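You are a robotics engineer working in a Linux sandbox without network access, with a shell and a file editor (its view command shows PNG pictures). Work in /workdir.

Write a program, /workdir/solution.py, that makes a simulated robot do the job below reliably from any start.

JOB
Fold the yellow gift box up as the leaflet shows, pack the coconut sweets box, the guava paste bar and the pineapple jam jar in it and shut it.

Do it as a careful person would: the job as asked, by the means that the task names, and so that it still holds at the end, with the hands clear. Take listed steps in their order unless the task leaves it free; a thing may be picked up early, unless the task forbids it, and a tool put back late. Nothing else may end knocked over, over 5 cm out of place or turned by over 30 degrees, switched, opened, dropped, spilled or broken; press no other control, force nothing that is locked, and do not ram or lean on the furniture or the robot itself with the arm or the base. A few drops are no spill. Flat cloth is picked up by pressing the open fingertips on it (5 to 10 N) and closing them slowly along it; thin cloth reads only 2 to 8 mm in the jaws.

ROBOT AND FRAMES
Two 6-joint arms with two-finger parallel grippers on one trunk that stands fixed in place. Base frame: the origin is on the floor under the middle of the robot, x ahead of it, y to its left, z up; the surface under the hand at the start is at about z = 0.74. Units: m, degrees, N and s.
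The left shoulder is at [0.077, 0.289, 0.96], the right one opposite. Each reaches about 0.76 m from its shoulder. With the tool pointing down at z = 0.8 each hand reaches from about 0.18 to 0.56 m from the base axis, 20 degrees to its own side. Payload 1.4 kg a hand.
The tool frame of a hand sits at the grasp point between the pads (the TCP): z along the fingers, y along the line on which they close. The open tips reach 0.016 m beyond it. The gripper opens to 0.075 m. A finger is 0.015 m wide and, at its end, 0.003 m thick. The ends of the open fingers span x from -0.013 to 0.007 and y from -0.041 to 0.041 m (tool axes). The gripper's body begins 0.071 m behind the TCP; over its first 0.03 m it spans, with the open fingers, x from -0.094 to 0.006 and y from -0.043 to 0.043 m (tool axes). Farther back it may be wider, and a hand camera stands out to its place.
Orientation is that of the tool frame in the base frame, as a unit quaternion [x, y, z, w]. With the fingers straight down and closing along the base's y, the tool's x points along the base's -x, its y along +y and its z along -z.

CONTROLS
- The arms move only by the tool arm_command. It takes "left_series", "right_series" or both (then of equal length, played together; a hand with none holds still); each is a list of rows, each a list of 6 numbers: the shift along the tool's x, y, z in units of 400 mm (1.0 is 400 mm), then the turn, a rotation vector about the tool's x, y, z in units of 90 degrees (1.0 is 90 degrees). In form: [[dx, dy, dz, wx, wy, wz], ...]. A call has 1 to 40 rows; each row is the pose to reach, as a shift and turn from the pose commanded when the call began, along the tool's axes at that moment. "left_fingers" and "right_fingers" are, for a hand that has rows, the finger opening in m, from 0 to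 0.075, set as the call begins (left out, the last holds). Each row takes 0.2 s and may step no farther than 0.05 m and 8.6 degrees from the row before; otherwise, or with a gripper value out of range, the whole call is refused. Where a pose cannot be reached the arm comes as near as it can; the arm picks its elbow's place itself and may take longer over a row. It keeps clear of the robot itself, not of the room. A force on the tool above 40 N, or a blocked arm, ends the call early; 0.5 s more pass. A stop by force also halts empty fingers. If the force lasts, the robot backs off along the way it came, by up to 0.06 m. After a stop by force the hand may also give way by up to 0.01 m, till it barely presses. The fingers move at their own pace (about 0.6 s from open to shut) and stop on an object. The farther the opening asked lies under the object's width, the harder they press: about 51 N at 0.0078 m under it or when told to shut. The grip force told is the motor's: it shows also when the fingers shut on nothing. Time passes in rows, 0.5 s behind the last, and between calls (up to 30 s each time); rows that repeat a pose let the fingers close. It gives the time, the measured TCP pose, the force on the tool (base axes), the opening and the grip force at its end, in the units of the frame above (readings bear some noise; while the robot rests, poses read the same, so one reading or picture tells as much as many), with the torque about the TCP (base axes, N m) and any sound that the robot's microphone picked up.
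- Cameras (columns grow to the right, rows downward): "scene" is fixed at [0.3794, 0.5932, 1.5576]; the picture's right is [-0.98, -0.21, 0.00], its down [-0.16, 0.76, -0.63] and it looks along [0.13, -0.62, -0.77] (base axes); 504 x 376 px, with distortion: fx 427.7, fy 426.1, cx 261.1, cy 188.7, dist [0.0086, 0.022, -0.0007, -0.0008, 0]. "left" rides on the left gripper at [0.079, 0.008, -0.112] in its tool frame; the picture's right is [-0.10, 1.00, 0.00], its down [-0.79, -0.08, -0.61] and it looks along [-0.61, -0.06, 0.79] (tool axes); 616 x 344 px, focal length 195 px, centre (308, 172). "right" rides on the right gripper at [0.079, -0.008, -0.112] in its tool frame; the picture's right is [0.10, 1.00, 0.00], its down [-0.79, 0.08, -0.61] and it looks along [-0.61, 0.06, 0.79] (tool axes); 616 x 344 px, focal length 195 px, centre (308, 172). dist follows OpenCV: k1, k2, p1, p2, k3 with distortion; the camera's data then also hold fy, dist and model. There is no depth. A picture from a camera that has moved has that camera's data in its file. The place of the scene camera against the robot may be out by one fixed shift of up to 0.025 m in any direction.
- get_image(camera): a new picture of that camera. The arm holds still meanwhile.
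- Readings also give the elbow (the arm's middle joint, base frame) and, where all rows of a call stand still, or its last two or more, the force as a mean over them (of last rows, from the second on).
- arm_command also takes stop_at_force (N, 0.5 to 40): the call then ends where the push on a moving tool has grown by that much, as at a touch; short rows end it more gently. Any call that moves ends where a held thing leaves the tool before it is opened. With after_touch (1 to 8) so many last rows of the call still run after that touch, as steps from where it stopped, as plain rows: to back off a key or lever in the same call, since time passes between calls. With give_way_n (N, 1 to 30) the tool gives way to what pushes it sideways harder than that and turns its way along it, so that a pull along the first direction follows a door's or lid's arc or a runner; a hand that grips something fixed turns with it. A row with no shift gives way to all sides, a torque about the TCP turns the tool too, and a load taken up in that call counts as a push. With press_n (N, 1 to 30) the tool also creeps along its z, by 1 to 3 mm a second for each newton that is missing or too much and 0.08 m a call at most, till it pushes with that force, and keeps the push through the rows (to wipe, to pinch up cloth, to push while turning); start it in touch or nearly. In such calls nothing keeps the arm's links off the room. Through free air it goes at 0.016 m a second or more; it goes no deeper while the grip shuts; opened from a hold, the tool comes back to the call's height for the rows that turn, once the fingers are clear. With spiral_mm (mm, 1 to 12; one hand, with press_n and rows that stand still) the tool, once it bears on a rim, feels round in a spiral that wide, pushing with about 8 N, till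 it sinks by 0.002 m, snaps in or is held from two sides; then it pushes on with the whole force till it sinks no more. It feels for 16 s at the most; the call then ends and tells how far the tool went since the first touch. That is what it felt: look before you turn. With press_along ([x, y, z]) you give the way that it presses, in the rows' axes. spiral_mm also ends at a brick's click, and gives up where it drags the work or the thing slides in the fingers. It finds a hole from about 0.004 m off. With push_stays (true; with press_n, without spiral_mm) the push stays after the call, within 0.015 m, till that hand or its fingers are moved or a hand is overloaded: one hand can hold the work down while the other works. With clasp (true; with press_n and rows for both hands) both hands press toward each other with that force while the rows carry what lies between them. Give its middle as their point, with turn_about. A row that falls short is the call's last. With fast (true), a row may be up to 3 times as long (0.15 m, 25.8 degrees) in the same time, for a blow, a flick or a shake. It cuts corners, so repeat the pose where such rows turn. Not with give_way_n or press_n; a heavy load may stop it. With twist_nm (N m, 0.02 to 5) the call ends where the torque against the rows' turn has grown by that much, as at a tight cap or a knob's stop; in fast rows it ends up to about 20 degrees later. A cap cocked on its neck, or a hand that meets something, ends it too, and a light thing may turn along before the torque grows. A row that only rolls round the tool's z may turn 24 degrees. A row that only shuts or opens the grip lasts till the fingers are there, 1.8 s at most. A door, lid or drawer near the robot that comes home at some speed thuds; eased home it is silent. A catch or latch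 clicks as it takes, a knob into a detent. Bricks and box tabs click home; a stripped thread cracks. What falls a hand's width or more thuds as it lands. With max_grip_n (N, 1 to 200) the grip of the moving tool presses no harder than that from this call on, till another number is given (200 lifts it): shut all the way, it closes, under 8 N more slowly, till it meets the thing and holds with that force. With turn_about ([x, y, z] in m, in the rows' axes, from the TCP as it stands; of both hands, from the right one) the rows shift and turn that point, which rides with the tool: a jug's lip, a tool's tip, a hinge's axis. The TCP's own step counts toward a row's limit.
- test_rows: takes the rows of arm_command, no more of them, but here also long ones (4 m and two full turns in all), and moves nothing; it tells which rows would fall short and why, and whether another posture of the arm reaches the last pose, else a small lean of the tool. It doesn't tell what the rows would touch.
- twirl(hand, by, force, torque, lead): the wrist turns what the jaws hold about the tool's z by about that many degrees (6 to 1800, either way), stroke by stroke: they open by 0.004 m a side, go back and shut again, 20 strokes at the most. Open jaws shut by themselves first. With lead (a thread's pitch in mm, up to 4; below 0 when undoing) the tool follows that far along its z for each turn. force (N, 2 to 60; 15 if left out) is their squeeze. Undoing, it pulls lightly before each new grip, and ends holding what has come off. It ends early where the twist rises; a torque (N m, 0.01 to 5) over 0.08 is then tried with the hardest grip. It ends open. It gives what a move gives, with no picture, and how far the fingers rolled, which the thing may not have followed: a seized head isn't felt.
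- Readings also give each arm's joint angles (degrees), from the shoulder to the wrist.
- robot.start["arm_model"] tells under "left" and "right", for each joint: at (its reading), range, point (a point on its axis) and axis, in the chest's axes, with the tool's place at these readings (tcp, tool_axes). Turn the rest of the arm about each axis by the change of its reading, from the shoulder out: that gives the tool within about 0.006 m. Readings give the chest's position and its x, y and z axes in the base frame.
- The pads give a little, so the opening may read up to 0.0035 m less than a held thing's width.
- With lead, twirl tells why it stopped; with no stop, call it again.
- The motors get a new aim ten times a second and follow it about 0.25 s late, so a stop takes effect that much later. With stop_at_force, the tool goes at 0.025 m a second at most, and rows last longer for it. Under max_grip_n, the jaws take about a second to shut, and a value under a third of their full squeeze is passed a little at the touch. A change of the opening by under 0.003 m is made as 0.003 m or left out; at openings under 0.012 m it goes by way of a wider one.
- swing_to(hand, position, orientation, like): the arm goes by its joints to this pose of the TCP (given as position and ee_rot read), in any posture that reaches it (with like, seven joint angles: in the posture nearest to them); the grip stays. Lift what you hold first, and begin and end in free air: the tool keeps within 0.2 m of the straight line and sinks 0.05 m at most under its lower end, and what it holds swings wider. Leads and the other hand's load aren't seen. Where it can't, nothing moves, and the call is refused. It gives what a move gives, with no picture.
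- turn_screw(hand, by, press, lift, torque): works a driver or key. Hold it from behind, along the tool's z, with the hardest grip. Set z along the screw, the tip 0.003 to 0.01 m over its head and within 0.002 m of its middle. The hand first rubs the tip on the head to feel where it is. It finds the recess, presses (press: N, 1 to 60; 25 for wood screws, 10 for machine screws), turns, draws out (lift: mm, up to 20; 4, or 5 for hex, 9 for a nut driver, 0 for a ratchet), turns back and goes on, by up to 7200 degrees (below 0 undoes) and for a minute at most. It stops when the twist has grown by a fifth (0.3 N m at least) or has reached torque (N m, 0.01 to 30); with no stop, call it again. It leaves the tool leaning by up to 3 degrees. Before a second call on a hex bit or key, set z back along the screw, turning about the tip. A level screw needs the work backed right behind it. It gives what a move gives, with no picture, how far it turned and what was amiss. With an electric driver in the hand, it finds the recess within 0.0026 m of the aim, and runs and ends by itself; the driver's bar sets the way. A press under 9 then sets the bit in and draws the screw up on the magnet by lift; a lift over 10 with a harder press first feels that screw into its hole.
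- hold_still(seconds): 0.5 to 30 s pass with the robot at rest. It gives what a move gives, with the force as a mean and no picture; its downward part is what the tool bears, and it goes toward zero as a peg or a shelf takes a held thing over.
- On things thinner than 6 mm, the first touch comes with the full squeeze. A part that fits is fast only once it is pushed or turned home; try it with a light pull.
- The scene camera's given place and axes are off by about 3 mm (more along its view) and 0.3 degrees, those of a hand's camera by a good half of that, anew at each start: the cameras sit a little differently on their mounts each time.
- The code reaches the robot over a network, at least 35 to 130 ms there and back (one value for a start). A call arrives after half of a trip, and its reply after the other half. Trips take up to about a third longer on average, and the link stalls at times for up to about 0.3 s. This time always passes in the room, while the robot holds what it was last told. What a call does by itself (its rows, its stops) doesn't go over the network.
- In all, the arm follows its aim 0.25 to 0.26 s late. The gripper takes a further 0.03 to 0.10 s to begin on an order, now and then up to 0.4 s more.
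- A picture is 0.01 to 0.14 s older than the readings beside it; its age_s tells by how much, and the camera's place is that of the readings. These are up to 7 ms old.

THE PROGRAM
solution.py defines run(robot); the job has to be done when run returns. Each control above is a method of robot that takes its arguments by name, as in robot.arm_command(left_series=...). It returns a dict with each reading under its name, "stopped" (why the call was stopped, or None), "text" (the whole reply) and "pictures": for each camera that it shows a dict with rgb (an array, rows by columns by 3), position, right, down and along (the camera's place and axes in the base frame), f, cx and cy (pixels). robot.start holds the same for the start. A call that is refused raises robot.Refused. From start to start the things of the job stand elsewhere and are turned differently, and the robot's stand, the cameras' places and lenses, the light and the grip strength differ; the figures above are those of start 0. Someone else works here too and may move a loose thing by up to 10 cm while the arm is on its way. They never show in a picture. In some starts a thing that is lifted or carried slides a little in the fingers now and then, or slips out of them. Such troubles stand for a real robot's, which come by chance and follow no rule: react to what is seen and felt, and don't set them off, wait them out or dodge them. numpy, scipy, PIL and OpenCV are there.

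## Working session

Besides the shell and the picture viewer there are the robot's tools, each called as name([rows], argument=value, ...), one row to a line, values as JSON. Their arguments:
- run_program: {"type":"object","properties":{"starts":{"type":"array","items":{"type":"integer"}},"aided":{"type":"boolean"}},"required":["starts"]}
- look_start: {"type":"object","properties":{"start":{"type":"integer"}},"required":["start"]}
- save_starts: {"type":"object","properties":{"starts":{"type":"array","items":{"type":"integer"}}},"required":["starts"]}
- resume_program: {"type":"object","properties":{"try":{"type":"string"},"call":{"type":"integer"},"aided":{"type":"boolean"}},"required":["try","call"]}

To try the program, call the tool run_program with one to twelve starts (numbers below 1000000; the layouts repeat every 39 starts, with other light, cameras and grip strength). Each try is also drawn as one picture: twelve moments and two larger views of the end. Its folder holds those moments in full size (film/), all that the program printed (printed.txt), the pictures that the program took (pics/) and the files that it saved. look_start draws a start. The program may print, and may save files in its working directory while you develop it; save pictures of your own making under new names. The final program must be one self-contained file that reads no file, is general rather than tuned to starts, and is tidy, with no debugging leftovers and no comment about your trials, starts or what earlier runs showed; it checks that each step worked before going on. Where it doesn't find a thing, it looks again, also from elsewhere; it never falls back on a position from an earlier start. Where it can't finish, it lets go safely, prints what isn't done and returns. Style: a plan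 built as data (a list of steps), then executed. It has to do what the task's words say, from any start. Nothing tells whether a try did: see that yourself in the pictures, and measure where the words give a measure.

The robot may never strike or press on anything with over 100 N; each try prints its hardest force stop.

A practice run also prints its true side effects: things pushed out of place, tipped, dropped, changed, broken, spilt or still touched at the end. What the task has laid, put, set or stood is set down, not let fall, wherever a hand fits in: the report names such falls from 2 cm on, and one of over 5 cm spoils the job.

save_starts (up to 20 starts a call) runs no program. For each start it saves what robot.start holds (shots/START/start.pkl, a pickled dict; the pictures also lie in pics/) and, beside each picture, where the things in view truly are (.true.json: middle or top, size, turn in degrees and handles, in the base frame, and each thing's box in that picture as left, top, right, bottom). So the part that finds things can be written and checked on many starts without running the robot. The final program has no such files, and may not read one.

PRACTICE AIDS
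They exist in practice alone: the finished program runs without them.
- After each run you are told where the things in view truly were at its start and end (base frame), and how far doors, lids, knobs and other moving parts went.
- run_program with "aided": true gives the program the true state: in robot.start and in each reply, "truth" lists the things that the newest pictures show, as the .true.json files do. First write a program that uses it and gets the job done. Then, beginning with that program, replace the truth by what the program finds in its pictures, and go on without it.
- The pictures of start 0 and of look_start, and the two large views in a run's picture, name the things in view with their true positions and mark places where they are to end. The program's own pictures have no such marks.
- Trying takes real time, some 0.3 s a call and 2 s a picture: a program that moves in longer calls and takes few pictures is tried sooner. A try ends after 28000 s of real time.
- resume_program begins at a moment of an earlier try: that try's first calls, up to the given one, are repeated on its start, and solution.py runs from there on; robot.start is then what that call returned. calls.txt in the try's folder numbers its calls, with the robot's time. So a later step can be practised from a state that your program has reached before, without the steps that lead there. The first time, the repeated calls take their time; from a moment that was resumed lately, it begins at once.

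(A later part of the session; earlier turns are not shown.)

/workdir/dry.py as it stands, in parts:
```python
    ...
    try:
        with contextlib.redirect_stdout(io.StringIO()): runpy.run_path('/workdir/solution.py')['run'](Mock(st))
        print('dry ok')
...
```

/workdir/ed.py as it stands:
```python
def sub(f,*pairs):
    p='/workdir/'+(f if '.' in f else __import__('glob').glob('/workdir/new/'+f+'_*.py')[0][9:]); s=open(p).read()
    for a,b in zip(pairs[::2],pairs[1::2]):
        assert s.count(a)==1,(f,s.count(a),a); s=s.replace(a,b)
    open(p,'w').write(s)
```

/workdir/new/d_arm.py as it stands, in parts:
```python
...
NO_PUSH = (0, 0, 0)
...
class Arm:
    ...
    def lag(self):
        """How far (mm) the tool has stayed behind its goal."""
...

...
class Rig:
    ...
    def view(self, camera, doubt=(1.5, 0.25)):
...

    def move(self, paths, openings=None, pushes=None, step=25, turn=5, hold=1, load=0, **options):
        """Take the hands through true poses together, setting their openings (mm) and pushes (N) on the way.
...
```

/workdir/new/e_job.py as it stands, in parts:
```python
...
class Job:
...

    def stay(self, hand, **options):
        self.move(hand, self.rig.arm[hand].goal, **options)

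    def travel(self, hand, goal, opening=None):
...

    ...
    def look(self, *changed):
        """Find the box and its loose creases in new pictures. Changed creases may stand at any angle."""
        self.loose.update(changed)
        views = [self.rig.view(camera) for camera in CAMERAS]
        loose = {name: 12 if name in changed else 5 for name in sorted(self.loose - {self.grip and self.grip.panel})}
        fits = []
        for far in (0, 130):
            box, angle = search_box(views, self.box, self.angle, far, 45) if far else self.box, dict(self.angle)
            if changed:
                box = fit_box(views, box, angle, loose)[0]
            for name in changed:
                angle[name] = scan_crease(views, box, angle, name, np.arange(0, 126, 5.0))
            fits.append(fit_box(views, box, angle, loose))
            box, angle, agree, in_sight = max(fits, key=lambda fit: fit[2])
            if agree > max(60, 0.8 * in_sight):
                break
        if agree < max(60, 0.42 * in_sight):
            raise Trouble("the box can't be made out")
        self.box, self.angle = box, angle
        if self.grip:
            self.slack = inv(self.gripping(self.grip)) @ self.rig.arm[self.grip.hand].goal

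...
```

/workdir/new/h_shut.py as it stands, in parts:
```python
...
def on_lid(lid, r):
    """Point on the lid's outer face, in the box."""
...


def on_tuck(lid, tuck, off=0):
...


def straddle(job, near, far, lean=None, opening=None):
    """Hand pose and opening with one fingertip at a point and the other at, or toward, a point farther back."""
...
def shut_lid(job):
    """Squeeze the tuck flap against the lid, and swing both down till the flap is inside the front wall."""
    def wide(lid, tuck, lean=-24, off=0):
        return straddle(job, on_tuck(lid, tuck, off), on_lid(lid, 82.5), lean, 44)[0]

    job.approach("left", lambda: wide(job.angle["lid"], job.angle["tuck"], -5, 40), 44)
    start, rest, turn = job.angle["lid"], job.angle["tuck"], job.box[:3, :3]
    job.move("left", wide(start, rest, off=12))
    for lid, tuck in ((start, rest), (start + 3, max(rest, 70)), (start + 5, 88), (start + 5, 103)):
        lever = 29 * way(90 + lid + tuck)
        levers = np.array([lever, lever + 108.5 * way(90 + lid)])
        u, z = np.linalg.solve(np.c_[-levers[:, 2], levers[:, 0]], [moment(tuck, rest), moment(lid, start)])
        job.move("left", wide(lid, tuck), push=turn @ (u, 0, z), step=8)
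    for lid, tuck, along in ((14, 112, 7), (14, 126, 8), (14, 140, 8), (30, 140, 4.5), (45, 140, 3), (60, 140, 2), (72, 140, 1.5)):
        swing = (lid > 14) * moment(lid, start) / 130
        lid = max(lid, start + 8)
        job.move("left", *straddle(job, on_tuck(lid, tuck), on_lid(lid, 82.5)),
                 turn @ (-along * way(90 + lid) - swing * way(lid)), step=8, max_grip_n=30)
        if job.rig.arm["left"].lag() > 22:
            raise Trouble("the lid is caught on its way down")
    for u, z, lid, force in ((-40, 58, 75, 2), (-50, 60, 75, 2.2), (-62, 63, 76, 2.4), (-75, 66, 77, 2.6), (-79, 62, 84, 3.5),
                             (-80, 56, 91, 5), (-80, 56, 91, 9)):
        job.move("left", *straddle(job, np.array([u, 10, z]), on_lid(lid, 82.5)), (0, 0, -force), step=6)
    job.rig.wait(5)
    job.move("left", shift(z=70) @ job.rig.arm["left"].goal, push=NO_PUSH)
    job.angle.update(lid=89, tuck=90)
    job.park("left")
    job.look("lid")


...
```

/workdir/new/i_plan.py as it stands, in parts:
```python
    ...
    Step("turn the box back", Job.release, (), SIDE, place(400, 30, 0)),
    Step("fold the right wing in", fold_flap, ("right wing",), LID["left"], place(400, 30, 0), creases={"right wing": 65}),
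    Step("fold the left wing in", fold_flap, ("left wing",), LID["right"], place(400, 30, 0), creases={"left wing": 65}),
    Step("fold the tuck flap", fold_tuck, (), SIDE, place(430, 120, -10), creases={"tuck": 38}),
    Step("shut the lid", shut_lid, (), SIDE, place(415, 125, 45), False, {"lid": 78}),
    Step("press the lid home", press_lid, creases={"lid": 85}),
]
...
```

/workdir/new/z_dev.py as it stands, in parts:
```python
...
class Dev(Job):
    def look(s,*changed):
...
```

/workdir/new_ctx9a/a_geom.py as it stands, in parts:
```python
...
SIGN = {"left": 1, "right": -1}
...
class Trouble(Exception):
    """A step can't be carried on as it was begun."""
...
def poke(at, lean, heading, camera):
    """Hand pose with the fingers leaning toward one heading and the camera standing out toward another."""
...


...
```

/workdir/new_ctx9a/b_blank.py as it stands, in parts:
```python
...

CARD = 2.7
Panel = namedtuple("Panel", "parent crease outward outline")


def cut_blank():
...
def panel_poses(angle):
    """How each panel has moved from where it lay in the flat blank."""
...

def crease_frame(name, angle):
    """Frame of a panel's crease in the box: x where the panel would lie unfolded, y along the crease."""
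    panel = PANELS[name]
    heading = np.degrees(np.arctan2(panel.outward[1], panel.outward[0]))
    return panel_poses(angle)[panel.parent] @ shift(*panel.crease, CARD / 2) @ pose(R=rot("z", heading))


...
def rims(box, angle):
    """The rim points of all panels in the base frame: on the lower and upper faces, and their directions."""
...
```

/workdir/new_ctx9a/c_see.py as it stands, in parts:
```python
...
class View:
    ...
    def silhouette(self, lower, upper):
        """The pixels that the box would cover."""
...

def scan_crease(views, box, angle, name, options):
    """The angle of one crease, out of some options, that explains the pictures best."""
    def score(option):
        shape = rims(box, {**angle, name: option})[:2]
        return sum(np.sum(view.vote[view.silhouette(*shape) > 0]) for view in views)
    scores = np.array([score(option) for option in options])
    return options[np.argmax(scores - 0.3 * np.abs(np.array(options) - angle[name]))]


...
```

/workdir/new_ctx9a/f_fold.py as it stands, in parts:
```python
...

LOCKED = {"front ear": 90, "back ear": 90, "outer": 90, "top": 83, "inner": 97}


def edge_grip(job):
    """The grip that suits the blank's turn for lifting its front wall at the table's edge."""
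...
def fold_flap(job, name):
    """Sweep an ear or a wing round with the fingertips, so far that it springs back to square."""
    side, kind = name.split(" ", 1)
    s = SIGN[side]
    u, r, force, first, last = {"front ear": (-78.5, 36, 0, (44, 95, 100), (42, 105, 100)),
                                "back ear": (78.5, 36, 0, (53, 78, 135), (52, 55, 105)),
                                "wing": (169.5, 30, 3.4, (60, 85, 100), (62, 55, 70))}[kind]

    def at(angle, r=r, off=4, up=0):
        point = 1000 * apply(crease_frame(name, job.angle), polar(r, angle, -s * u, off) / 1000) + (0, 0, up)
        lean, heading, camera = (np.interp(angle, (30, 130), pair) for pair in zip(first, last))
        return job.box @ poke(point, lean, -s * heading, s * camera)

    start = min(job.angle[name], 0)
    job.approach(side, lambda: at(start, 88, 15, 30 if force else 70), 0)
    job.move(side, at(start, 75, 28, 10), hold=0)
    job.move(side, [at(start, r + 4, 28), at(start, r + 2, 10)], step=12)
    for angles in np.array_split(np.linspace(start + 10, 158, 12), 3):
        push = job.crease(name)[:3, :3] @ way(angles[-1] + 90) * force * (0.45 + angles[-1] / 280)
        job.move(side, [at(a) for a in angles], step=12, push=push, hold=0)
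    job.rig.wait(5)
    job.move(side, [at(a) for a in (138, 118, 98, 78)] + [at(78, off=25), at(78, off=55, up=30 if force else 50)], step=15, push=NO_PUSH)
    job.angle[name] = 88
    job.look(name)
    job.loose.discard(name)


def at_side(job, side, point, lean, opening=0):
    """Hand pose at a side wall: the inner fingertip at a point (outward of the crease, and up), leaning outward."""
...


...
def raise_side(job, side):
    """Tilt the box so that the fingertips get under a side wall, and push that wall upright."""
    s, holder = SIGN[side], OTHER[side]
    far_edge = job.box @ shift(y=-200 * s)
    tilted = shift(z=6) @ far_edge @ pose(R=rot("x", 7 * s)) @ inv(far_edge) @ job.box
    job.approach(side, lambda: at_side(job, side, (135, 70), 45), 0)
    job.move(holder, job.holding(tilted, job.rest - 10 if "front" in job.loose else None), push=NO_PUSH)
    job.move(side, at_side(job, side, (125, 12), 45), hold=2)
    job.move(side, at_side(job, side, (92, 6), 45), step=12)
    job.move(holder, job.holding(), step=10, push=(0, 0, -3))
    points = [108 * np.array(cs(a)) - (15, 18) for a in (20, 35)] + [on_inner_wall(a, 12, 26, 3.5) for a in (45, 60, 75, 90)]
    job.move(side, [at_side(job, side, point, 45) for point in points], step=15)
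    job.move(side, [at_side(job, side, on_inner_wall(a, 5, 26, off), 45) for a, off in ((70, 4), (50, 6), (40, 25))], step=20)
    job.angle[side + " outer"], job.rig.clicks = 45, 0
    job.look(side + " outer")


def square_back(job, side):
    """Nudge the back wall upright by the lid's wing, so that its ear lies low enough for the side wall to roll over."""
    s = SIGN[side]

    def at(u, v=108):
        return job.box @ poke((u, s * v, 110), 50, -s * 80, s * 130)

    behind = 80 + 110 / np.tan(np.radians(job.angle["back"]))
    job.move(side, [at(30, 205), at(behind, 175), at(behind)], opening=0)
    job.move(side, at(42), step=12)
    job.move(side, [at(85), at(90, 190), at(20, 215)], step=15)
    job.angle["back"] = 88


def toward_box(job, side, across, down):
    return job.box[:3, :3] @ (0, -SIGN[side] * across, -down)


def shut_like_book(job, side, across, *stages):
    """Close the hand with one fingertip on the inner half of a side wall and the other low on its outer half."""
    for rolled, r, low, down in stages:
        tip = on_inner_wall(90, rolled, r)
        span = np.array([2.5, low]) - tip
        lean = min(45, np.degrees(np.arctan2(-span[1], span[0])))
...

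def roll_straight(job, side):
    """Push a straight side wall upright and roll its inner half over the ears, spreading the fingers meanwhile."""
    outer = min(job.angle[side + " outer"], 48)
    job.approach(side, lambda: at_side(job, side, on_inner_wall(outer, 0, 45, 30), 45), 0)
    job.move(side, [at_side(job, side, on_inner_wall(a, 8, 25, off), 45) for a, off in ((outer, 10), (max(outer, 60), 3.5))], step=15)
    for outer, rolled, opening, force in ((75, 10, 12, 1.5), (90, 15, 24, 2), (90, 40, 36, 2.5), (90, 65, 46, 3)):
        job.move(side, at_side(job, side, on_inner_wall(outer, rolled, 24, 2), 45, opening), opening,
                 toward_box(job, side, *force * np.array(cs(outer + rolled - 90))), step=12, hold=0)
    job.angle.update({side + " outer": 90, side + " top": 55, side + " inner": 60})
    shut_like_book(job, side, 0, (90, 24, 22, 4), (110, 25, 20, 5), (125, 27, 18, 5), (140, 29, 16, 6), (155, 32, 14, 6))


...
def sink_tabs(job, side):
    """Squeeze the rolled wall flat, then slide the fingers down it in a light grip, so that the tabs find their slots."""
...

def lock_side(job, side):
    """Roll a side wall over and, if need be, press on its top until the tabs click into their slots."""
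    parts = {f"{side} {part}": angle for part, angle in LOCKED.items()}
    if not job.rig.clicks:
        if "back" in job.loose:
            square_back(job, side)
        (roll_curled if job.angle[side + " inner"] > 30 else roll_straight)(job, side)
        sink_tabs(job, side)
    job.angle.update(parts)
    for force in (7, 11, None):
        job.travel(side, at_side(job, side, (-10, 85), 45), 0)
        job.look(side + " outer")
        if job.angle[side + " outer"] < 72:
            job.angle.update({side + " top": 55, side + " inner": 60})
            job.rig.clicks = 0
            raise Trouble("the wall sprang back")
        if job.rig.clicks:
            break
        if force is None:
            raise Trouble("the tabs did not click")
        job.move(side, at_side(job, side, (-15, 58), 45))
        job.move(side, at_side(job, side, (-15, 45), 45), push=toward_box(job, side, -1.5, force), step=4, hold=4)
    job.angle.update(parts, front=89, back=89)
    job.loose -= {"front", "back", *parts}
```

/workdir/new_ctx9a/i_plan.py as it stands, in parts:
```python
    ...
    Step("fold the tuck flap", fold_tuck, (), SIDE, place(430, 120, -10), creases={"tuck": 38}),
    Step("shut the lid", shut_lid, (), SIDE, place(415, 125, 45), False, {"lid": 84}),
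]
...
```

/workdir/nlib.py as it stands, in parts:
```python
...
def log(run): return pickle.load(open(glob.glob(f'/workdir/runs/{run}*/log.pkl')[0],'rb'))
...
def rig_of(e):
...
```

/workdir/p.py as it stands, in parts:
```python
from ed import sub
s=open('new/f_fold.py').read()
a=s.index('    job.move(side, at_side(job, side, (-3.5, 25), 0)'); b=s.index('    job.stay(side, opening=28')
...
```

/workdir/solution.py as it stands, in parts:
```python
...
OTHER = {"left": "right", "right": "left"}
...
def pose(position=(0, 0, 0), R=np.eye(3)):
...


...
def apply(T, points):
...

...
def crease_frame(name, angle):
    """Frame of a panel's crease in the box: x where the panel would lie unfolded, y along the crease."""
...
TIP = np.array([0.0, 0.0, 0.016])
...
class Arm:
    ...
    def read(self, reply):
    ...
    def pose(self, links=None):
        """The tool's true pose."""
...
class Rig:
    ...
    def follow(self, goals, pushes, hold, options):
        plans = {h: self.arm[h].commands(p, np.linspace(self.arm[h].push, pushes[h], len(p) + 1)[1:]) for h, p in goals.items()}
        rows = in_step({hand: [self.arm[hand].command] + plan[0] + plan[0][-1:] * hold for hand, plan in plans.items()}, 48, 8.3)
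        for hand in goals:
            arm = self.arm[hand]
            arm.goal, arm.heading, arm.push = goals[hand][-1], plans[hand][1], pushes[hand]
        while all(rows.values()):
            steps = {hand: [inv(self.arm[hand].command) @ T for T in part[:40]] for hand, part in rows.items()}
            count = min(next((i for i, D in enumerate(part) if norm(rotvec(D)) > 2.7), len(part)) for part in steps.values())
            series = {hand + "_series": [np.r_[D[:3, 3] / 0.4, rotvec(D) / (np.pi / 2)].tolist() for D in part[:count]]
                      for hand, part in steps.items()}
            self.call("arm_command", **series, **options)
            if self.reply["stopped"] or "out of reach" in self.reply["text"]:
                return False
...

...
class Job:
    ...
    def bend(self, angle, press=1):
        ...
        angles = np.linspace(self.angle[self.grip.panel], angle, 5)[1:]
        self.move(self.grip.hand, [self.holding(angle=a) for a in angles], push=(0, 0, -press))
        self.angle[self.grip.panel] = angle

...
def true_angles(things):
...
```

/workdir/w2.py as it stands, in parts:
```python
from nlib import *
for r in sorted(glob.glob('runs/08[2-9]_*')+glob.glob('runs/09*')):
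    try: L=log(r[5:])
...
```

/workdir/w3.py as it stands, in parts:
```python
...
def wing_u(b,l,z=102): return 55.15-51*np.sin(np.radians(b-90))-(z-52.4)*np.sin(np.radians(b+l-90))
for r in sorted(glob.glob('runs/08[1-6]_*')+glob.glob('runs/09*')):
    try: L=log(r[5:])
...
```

```bash
cd /workdir; python3 tr.py 091_start206 483 601 lid,tuck,Lw,Rw | cut -c1-150 | awk '{k=$NF; print}' | grep -vE "hold:79[0-9]$" | head -95
```

```text
483 release:779 l(-12,120,123)e(0,-1,1)a0 w29.9 box-4,-7,-1 lid0 tuck1 Lw1 Rw0  
484 hold:794:789 l(-98,309,196)e(-1,0,1)a0 w29.9 box-4,-7,-1 tuck1 Lw1 Rw0  
485 hold:795:746 l(21,48,225)e(-2,0,-5)a1 w65.8 box-4,-7,-1 lid0 tuck1 Lw1 Rw0  
489 hold:795:748 l(58,49,181)e(-1,1,-4)a0 w65.8 box-5,-6,-1 lid0 tuck1 Lw1 Rw0  
490 hold:795:749 l(54,48,150)e(-1,0,-3)a0 w65.8 box-5,-6,-1 lid0 tuck1 Lw1 Rw0  
491 hold:795:751 l(54,48,150)e(-2,0,-2)a0 w19.3 box-5,-6,-1 lid0 tuck1 Lw1 Rw0  
492 hold:795:751 box-6,-6,-1 lid2 tuck-0 Lw1 Rw0  
493 hold:799 box-6,-6,-1 lid2 tuck-0 Lw1 Rw0  
494 fold_flap:1047:717 r(72,-175,142)e(0,0,-2)a0 w0.9 box-6,-6,-1 lid2 tuck-0 Lw1 Rw0  
498 fold_flap:1048 r(82,-164,123)e(-3,-1,-2)a1 w0.9 box-5,-3,-1 lid1 tuck-0 Lw1 Rw0  
499 fold_flap:1049 r(66,-120,112)e(0,-1,-2)a1 w0.9 box-5,-3,-1 lid1 tuck-0 Lw1 Rw0  
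500 fold_flap:1052 l(54,51,150)e(-4,0,-2)a2 w2.5 r(34,-113,111)e(-2,-4,-3)a2 w0.9 box-9,-1,-3 lid1 tuck-1 Lw1 Rw31  
501 fold_flap:1052 r(22,-85,109)e(-4,-1,-5)a2 w0.9 box-8,-1,-3 lid1 tuck-1 Lw1 Rw96  
502 fold_flap:1052 l(57,57,150)e(-1,6,-2)a1 w2.5 r(46,-74,110)e(5,-13,-4)a3 w0.9 box-3,+5,+0 lid0 tuck-1 Lw1 Rw122  
503 fold_flap:1053 box-2,+4,+0 lid0 tuck-0 Lw1 Rw122  
504 fold_flap:1054 r(40,-147,144)e(1,0,0)a1 w0.0 box-2,+4,+0 lid1 tuck-0 Lw1 Rw71  
508 hold:794:786 r(-82,-271,189)e(0,-1,-1)a0 w0.0 box-4,-4,-1 lid1 tuck-0 Lw1 Rw71  
509 hold:794:787 l(53,40,152)e(-4,-1,-1)a1 w2.5 box-11,-13,-2 lid0 tuck-0 Lw1 Rw71  
510 hold:794:787 l(55,38,152)e(-1,-3,0)a0 w66.0 box-11,-13,-2 lid0 tuck-0 Lw1 Rw71  
511 hold:794:787 l(23,48,229)e(-2,0,0)a1 w66.0 box-11,-13,-2 lid0 tuck-0 Lw1 Rw71  
512 hold:794:789 l(-93,304,196)e(-1,-2,1)a1 w66.0 box-11,-13,-2 tuck-0 Lw1 Rw71  
513 hold:795:746 r(23,-50,225)e(-2,-2,-5)a1 w65.5 box-11,-13,-2 lid0 tuck-0 Lw1 Rw71  
517 hold:795:748 r(58,-49,181)e(-1,-1,-5)a1 w65.5 box-6,-6,-1 lid0 tuck-0 Lw1 Rw71  
518 hold:795:749 r(55,-48,150)e(-1,0,-3)a0 w65.5 box-6,-6,-1 lid0 tuck-0 Lw1 Rw71  
519 hold:795:751 r(55,-48,153)e(-1,0,0)a0 w24.2 box-6,-6,-1 lid0 tuck-0 Lw1 Rw71  
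520 hold:795:751 box-6,-6,-1 lid0 tuck-0 Lw1 Rw71  
521 hold:799 box-6,-6,-1 lid0 tuck0 Lw1 Rw71  
522 fold_flap:1047:717 l(71,176,141)e(0,1,-4)a1 w0.0 box-6,-6,-1 lid0 tuck0 Lw1 Rw71  
526 fold_flap:1048 l(83,162,123)e(-1,0,-1)a0 w0.0 box-5,-6,-1 lid0 tuck0 Lw1 Rw71  
527 fold_flap:1049 l(64,118,112)e(-2,-1,-3)a1 w0.0 box-5,-6,-1 lid1 tuck0 Lw1 Rw71  
528 fold_flap:1052 l(34,111,112)e(-1,2,-2)a1 w0.0 r(53,-48,152)e(-4,0,-1)a2 w2.5 box-10,-8,+2 lid1 tuck-1 Lw35 Rw71  
529 fold_flap:1052 l(20,80,111)e(-7,-3,-2)a2 w0.0 box-9,-8,+2 lid1 tuck-1 Lw106 Rw71  
530 fold_flap:1052 l(43,65,111)e(1,4,-3)a1 w0.0 r(55,-49,152)e(-1,-1,-1)a1 w2.5 box-5,-7,-1 lid1 tuck0 Lw146 Rw71  
531 fold_flap:1053 box-4,-7,-1 lid1 tuck0 Lw147 Rw71  
532 fold_flap:1054 l(39,148,144)e(1,0,0)a1 w0.0 box-4,-7,-1 lid1 tuck0 Lw86 Rw71  
536 hold:794:786 l(-94,311,196)e(-1,-1,1)a0 w0.0 box-5,-6,-1 lid1 tuck0 Lw86 Rw71  
537 hold:794:787 r(56,-48,153)e(0,-1,0)a0 w2.5 box-5,-6,-1 lid1 tuck0 Lw86 Rw71  
538 hold:794:787 r(56,-48,152)e(1,-1,0)a0 w66.2 box-5,-6,-1 lid1 tuck0 Lw86 Rw71  
539 hold:794:787 r(24,-49,229)e(0,-1,-1)a1 w66.2 box-5,-6,-1 lid1 tuck0 Lw86 Rw71  
540 hold:794:789 r(-72,-263,192)e(0,1,2)a1 w66.2 box-5,-6,-1 lid1 tuck0 Lw86 Rw71  
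541 hold:795:746 l(-15,122,117)e(-3,1,-5)a1 w29.9 box-5,-6,-1 lid1 tuck0 Lw86 Rw71  
545 hold:795:748 l(-17,99,63)e(-5,2,-7)a2 w29.9 box-6,-6,+0 lid1 tuck0 Lw86  
546 hold:795:749 l(-16,97,29)e(-4,2,-5)a1 w29.9 box-6,-6,+0 lid1 tuck0 Lw86  
547 hold:795:751 l(-13,94,33)e(-1,0,-1)a0 w9.0 box-6,-4,-1 lid1 tuck0 Lw86  
548 hold:798:765 l(35,179,32)e(-2,-2,-3)a0 w9.0 box+26,+77,-11 lid1 tuck0 Lw85  
552 hold:799 l(-13,93,31)e(-2,-3,-3)a1 w9.0 box-2,-8,-1 lid1 tuck0 Lw85  
553 fold_tuck:1321:717 r(44,-28,231)e(-2,0,-1)a0 w33.4 box-2,-8,-1 lid1 tuck0 Lw85 Rw71  
557 fold_tuck:1323 r(50,-28,193)e(-1,0,-1)a0 w33.4 box-4,-8,-1 lid1 tuck0 Lw85 Rw71  
558 fold_tuck:1324:733 r(46,-28,193)e(-4,0,-2)a1 w2.3 box-4,-8,-1 lid2 tuck14 Lw85 Rw71  
559 fold_tuck:1326 r(31,-30,188)e(-1,-2,1)a1 w2.3 box-4,-8,-1 lid4 tuck34 Lw85 Rw71  
560 fold_tuck:1327 r(24,-31,164)e(5,-3,3)a1 w2.3 box-4,-8,-1 lid1 tuck89 Lw85 Rw71  
561 fold_tuck:1328 r(24,-30,163)e(4,-2,2)a1 w2.3 box-5,-8,-1 lid1 tuck89 Lw85 Rw71  
562 fold_tuck:1329 r(26,-29,180)e(1,-1,1)a1 w2.3 box-5,-8,-1 lid2 tuck57 Lw85 Rw71  
563 fold_tuck:1330 r(24,-28,177)e(-1,0,-2)a0 w26.2 box-5,-8,-1 lid2 tuck52 Lw85 Rw71  
564 fold_tuck:1331 r(-8,-27,199)e(1,1,-3)a0 w26.2 box-5,-8,-1 lid2 tuck52 Lw85 Rw71  
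568 hold:798:764 r(-35,-360,191)e(0,1,1)a0 w26.2 box-3,-7,-1 lid2 tuck52 Lw85  
569 hold:798:765 l(-95,45,33)e(3,-6,-2)a1 w9.0 box-13,-5,+54 lid2 tuck52 Lw85  
573 hold:799 l(-16,95,32)e(-4,-3,-2)a1 w9.0 box-5,-2,+0 z2 t1 lid2 tuck52 Lw85  
574 clear:787:776 l(-15,96,33)e(-3,-2,-2)a1 w9.0 box-7,+0,+0 lid2 tuck52 Lw85  
575 clear:787:777 l(-13,99,34)e(-1,1,-1)a1 w29.9 box-7,+0,+0 lid1 tuck52 Lw85  
576 clear:787:779 l(-13,121,122)e(-1,0,0)a0 w29.9 box-7,+0,+0 lid1 tuck52 Lw85 Rw71  
577 clear:789:689 l(69,239,196)e(-2,-1,1)a1 w29.9 box-7,+0,+0 lid1 tuck52 Lw85 Rw71  
578 shut_lid:1364:717 l(73,9,210)e(-1,-1,-1)a1 w43.9 box-7,+0,+0 lid1 tuck52 Lw85 Rw71  
582 shut_lid:1366 l(58,12,178)e(1,2,-2)a1 w43.9 box-9,-3,+0 lid1 tuck52 Lw85 Rw71  
583 shut_lid:1371 l(49,14,169)e(-1,4,-2)a1 w43.9 box-9,-3,+0 lid3 tuck53 Lw85 Rw71  
584 shut_lid:1371 l(38,14,159)e(-2,4,-2)a1 w43.9 box-9,-3,+0 lid6 tuck70 Lw85 Rw71  
585 shut_lid:1371 l(32,14,148)e(-2,4,-3)a1 w44.2 box-9,-3,+0 lid9 tuck87 Lw85 Rw71  
586 shut_lid:1371 l(33,15,139)e(-3,5,-4)a1 w44.2 box-9,-3,+0 lid10 tuck104 Lw85 Rw71  
587 shut_lid:1375 l(21,14,135)e(-2,4,-3)a1 w32.9 box-9,-3,+0 lid14 tuck115 Lw85 Rw71  
588 shut_lid:1375 l(23,14,132)e(-3,4,-4)a1 w26.0 box-9,-3,+0 lid14 tuck130 Lw85 Rw71  
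589 shut_lid:1375 l(29,14,130)e(1,4,-4)a1 w19.8 box-9,-3,+0 lid11 tuck146 Lw85 Rw71  
590 shut_lid:1375 l(11,14,120)e(3,4,-2)a1 w20.0 box-9,-3,+0 lid24 tuck147 Lw85 Rw71  
591 shut_lid:1375 l(4,14,115)e(13,4,8)a3 w20.2 box-9,-3,+0 lid30 tuck151 Lw85 Rw72  
592 shut_lid:1375 l(3,13,117)e(23,3,30)a7 w20.7 box-9,-3,+0 z2 t2 lid32 tuck166 Lw85 Rw70  
593 withdraw:809 l(-1,13,113)e(20,3,25)a6 w33.6 box-12,-3,-1 lid32 tuck150 Lw85 Rw68  
594 withdraw:810 l(-52,8,152)e(2,-2,-1)a1 w32.9 box-23,-9,-2 z17 t17 lid22 tuck112 Lw85 Rw66  stopped in row 6 (left hand): 
595 withdraw:810:640 box-22,-9,-2 z17 t17 lid22 tuck111 Lw85 Rw66  
596 withdraw:810 box-22,-9,-2 z17 t17 lid22 tuck109 Lw85 Rw66  
597 withdraw:812:689 l(69,237,197)e(-1,0,2)a1 w32.7 box-21,-8,-2 lid13 tuck90 Lw85 Rw66  
601 shut_lid:1364:717 l(33,12,202)e(-1,2,-2)a1 w43.7 box-9,-4,-1 lid13 tuck90 Lw85 Rw66  
```

```bash
cd /workdir; cat > w4.py <<'E'
from nlib import *
import re
pat=sys.argv[1:] or ['runs/08[2-9]_*','runs/09*']
for r in sorted(sum(map(glob.glob,pat),[])):
    try: L=log(r[5:])
    except Exception: continue
    src=open(r+'/solution.py').read().split('\n'); row={}
    for e in L:
        if e['step'] in(17,18) and e['name']=='arm_command' and len(e['where'])<=2 and e['where'][-1][0]=='fold_flap' and ('for a in angles' in src[e['where'][-1][1]-1] or e['where'][0][0] in('bend_flap','sweep')):
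            h='right' if e['step']==17 else 'left'; rig=rig_of(e); a=rig.arm[h]; a.read(e['r']); o=rig.arm[OTHER[h]]; o.read(e['r'])
            C=e['box']@crease_frame(h+' wing',e['angle']); p=1000*apply(inv(C)@a.pose(),TIP); d=1000*inv(C)[:3,:3]@(o.pose()-o.goal)[:3,3]
            t=true_angles(e['r'].get('truth')).get(h+' wing')
            row.setdefault(h[0],[]).append('%2.0f@%3.0f%s'%(np.hypot(p[0],p[2]),np.degrees(np.arctan2(p[2],p[0]))%360,'' if t is None else '=%3.0f'%t))
            if len(row[h[0]])%3==0 and len(sys.argv)<2: row[h[0]][-1]+=' h%+.0f,%+.0f'%(d[0],d[2])
    if row: print(r[5:].replace('start','').ljust(8),*[k+' '+' '.join(v) for k,v in row.items()],sep=' | ')
E
python3 w4.py
```

```text
082_117  | r 33@ 38= 32 37@ 99=108 25@152=149 h-1,-1 | l 34@ 39= 36 37@ 99=104 25@157=148 h-2,+2
082_118  | r 33@ 38= 34 37@101=106 24@157=145 h-3,+1 | l 33@ 38= 35 38@101=108 26@146=142 h-3,-0
082_155  | r 33@ 34= 33 38@ 98=107 24@149=146 h-3,+1 | l 32@ 38= 35 37@100=106 24@154=147 h-2,-2
083_120  | r 34@ 36= 35 37@100=110 23@150=148 h-1,-0 | l 32@ 39= 34 37@100=104 26@152=147 h-2,+0
083_121  | r 31@ 35= 39 35@102=113 24@150=149 h-2,-1 | l 32@ 39= 36 38@101=109 25@152=147 h-1,+1
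083_122  | r 33@ 39= 33 35@100=105 24@152=147 h-1,-0 | l 32@ 39= 38 38@102=109 25@155=148 h-1,+0
083_126  | r 33@ 35= 32 35@ 98=106 25@149=148 h-2,-0 | l 33@ 38= 39 39@102=108 27@147=147 h-3,+1
086_125  | r 32@ 39= 37 35@101=105 25@149=146 h-1,+1 | l 34@ 39= 35 38@100=109 26@148=146 h-1,+0
086_15   | r 32@ 38= 40 36@100=105 24@149=146 h-2,-1 | l 32@ 38= 34 38@100=108 25@152=148 h-1,-2
086_16   | r 33@ 38= 35 39@100=109 25@151=149 h+0,+1 | l 32@ 38= 38 38@103=108 26@152=145 h-1,+0
086_17   | r 34@ 36= 29 37@ 99=108 25@155=148 h-4,+2 | l 30@ 36= 43 44@106= 67 27@170= 50 h-4,+1 39@ 62= 69 39@103=110 26@152=149 h-1,-2
086_29   | r 33@ 39= 37 36@ 99=104 23@148=146 h-0,+0 | l 33@ 40= 34 37@100=109 25@150=144 h-3,-2
087_200  | r 33@ 41 34@100 25@148 h-5,-2 | l 33@ 41 39@101 27@149 h-2,-1
087_201  | r 33@ 31 39@ 99 25@147 h-0,+1 | l 30@ 34 37@102 25@156 h-3,-1
087_202  | r 33@ 40 37@101 25@146 h-2,-0 | l 33@ 39 36@100 25@149 h-1,+1
087_203  | r 32@ 39 36@102 26@153 h-2,-0 | l 32@ 37 38@ 99 26@147 h+1,-1
087_204  | r 34@ 37 36@101 25@153 h-1,+0 | l 31@ 33 37@102 26@152 h-1,+1
087_205  | r 32@ 37 38@102 26@154 h-3,-0 | l 31@ 37 39@102 27@150 h-0,-0
088_201  | l 30@ 34= 37 38@102=107 25@153=149 h-3,-1
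089_206  | r 34@ 40 35@ 94 22@146 h-4,-1 | l 32@ 40 37@102 26@151 h-2,-1
089_207  | r 34@ 40 36@ 98 25@150 h-1,-0 | l 32@ 38 38@102 25@146 h-2,+2
089_208  | r 31@ 38 35@102 23@151 h-1,-1 | l 34@ 38 37@ 99 26@147 h-2,+2
089_209  | r 33@ 37 35@ 98 24@149 h-0,+0 | l 32@ 37 38@100 25@147 h-1,+1
089_210  | r 33@ 41 36@ 99 24@155 h-2,-0 | l 32@ 39 38@101 28@145 h+0,+0
089_211  | r 34@ 34 38@ 99 28@151 h-2,-0 | l 31@ 35 37@101 25@150 h-3,+3
089_212  | r 34@ 42 34@ 98 23@151 h-1,-0 | l 31@ 39 36@101 27@153 h-3,-2
091_206  | r 34@ 41= 31 34@ 94= 96 17@143=122 h-6,+1 | l 32@ 43= 35 37@101=106 26@148=146 h-1,+1
```

```bash
cd /workdir; python3 - <<'E'
from ed import sub
sub('c','''def scan_crease(views, box, angle, name, options):
    """The angle of one crease, out of some options, that explains the pictures best."""
    def score(option):
        shape = rims(box, {**angle, name: option})[:2]
        return sum(np.sum(view.vote[view.silhouette(*shape) > 0]) for view in views)
    scores = np.array([score(option) for option in options])
    return options[np.argmax(scores - 0.3 * np.abs(np.array(options) - angle[name]))]
''','''def scan_crease(views, box, angle, name):
    """The angles, with one crease set anew, that explain the pictures best. A side wall may also be curled or locked."""
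    def score(option):
        shape = rims(box, option)[:2]
        return sum(np.sum(view.vote[view.silhouette(*shape) > 0]) for view in views) - 0.3 * abs(option[name] - angle[name])

    options = [{name: a} for a in np.arange(0, 126, 5.0)]
    if name.endswith("outer"):
        side = name.split()[0]
        options = [side_wall(side, a, *curl) for a in np.arange(0, 91, 5.0) for curl in CURLS] + [side_wall(side, *LOCKED)]
    return max(({**angle, **option} for option in options), key=score)
''')
sub('b','''def crease_frame(name, angle):''','''def side_wall(side, outer, top, inner):
    return {side + " outer": outer, side + " top": top, side + " inner": inner}


def crease_frame(name, angle):''',
'''CARD = 2.7
''','''CARD = 2.7
CURLS = ((0, 0), (28, 30), (55, 60))
LOCKED = (90, 83, 97)
''')
sub('e','''angle[name] = scan_crease(views, box, angle, name, np.arange(0, 126, 5.0))''','''angle = scan_crease(views, box, angle, name)''',
'''    def stay(self, hand, **options):''','''    def check_free(self, hand, what, most):
        if self.rig.arm[hand].lag() > most:
            raise Trouble(f"{what} is caught on its way")

    def stay(self, hand, **options):''')
sub('f','''LOCKED = {"front ear": 90, "back ear": 90, "outer": 90, "top": 83, "inner": 97}


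''','',
'''    u, r, force, first, last = {"front ear": (-78.5, 36, 0, (44, 95, 100), (42, 105, 100)),
                                "back ear": (78.5, 36, 0, (53, 78, 135), (52, 55, 105)),
                                "wing": (169.5, 30, 3.4, (60, 85, 100), (62, 55, 70))}[kind]

    def at(angle, r=r, off=4, up=0):
        point''','''    u, radii, force, first, last = {"front ear": (-78.5, (36, 36, 36), 0, (44, 95, 100), (42, 105, 100)),
                                    "back ear": (78.5, (36, 36, 36), 0, (53, 78, 135), (52, 55, 105)),
                                    "wing": (169.5, (30, 26, 35), 3.4, (60, 85, 100), (62, 55, 70))}[kind]

    def at(angle, r=None, off=4, up=0):
        r = r or np.interp(angle, (45, 95, 150), radii)
        point''',
'''[at(start, r + 4, 28), at(start, r + 2, 10)]''','''[at(start, radii[0] + 4, 28), at(start, radii[0] + 2, 10)]''',
'''    job.angle[name] = 88
    job.look(name)''','''    if kind == "wing":
        job.move(side, [at(70, 75, 55, 30), job.box @ poke((-35, s * 65, 140), 25, 0, 180)], hold=3)
    job.angle[name] = 88
    job.look(name)''')
s=open('new/f_fold.py').read()
i,j=s.index('def square_back'),s.index('def toward_box')
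s=s[:i]+'''def square_back(job, side):
    """Nudge the back wall by the lid's wing, until its ear lies low and the wing still lets the side wall pass."""
    def at(u, v=108):
        return job.box @ poke((u, SIGN[side] * v, 110), 50, -SIGN[side] * 80, SIGN[side] * 130)

    def room():
        return 1000 * apply(panel_poses(job.angle)["lid"], (0.157, 0, CARD / 1000))[0] - 51

    def nudge(start, end):
        job.move(side, [at(30, 205), at(start, 175), at(start)], opening=0)
        job.move(side, at(end), step=12)
        job.move(side, [at(start), at(start, 190), at(20, 215)], step=15, hold=3)
        job.angle["back"] = max(job.angle["back"], 86)
        job.look()

    for u in (64, 57, 50, 43):
        if room() > 9:
            nudge(room() + 84, u)
    if room() < 2:
        nudge(22, 57)


'''+s[j:]
i=s.index('def lock_side')
s=s[:i]+'''def lock_side(job, side):
    """Roll a side wall over and, if need be, press on its top until the tabs click into their slots."""
    job.look(side + " outer")
    if job.angle[side + " outer"] < 72:
        job.rig.clicks = 0
        square_back(job, side)
        (roll_curled if job.angle[side + " inner"] > 45 else roll_straight)(job, side)
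        sink_tabs(job, side)
    job.angle.update(side_wall(side, *LOCKED))
    for force in (7, 11, None):
        job.travel(side, at_side(job, side, (-10, 85), 45), 0)
        job.look(side + " outer")
        if job.angle[side + " outer"] < 72 or job.angle[side + " inner"] < 45:
            raise Trouble("the wall sprang back")
        if job.rig.clicks:
            break
        if force is None:
            raise Trouble("the tabs did not click")
        job.move(side, at_side(job, side, (-15, 58), 45))
        job.move(side, at_side(job, side, (-15, 45), 45), push=toward_box(job, side, -1.5, force), step=4, hold=4)
    job.angle.update({**side_wall(side, *LOCKED), side + " front ear": 90, side + " back ear": 90}, front=89, back=89)
    job.loose -= {"front", "back", side + " outer"}


'''
open('new/f_fold.py','w').write(s)
sub('f','''    job.angle.update({side + " outer": 90, side + " top": 55, side + " inner": 60})
''','''        job.check_free(side, "the side wall", 17)
''',
'''    job.angle[side + " outer"], job.rig.clicks = 45, 0
''','''    job.angle[side + " outer"] = 45
''')
sub('h','''        if job.rig.arm["left"].lag() > 22:
            raise Trouble("the lid is caught on its way down")
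''','''        if job.rig.arm["left"].lag() > 22:
            job.move("left", *straddle(job, on_tuck(14, 126), on_lid(14, 82.5)), NO_PUSH, step=8)
            job.move("left", [wide(14, 103), wide(14, 80, off=12), wide(14, 50, -5, 40)], 44, step=8)
            raise Trouble("the lid is caught on its way")
''')
sub('i','''{"lid": 78})''','''{"lid": 78, "tuck": 38})''','''{"right wing": 65}''','''{"right wing": 78}''','''{"left wing": 65}''','''{"left wing": 78}''','''{"lid": 85}''','''{"lid": 84}''')
E
for l in 3; do P=1 LID=$l python3 ndry.py "(9,21,(450,105,15))" 2>&1 | cut -c1-150 ; done
cat > w5.py <<'E'
from nlib import *
for r in sorted(glob.glob('runs/08[2-9]_*')+glob.glob('runs/09*')):
    try: L=log(r[5:])
    except Exception: continue
    out=[]
    for e in L:
        if e['name']=='arm_command' and len(e['where'])==2 and e['where'][0][0]=='roll_straight' and not e['r']['stopped']:
            h='left' if e['step']==10 else 'right'; rig=rig_of(e); a=rig.arm[h]; a.read(e['r']); out.append('%.0f'%a.lag())
    if out: print(r[5:].replace('start',''),*out,end=' | ')
E
python3 w5.py
```

```text
9 raise the left wall  rows 73 states 348
lock the left wall: the side wall is caught on its way
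10 lock the left wall FAIL rows 88 states 376
      travel left 20 ('finger', 'left inner') approach:75<roll_straight:228<lock_side:283 381
      box left -1 ('body', 'left inner') roll_straight:231<lock_side:283 387
086_125 3 3 4 4 4 6 3 2 4 6 | 086_15 3 3 4 5 4 2 3 2 4 5 | 086_16 4 4 5 5 5 3 3 2 2 3 | 086_17 3 4 6 5 5 5 4 2 5 6 | 086_29 3 3 2 3 3 2 3 2 4 7 | 087_200 4 5 2 3 3 4 2 2 4 5 | 087_201 3 4 3 3 3 3 2 2 4 6 | 087_202 3 4 2 4 4 3 3 2 6 7 | 087_203 4 4 3 2 2 5 2 2 2 3 | 087_204 4 5 5 5 5 2 2 2 5 7 | 087_205 3 3 4 6 5 5 2 2 4 6 | 089_201 4 11 23 28 29 | 089_206 4 3 3 2 2 6 2 2 3 4 | 089_207 4 4 4 5 5 3 2 2 3 4 | 089_208 3 3 2 1 3 2 2 2 3 6 | 089_209 3 3 3 1 2 4 2 2 5 7 | 089_210 3 4 4 3 4 3 4 3 5 6 | 089_211 2 3 3 4 3 2 2 2 3 5 | 089_212 4 6 6 7 5 2 3 1 4 6 | 090_201 4 11 23 27 29 | 
```

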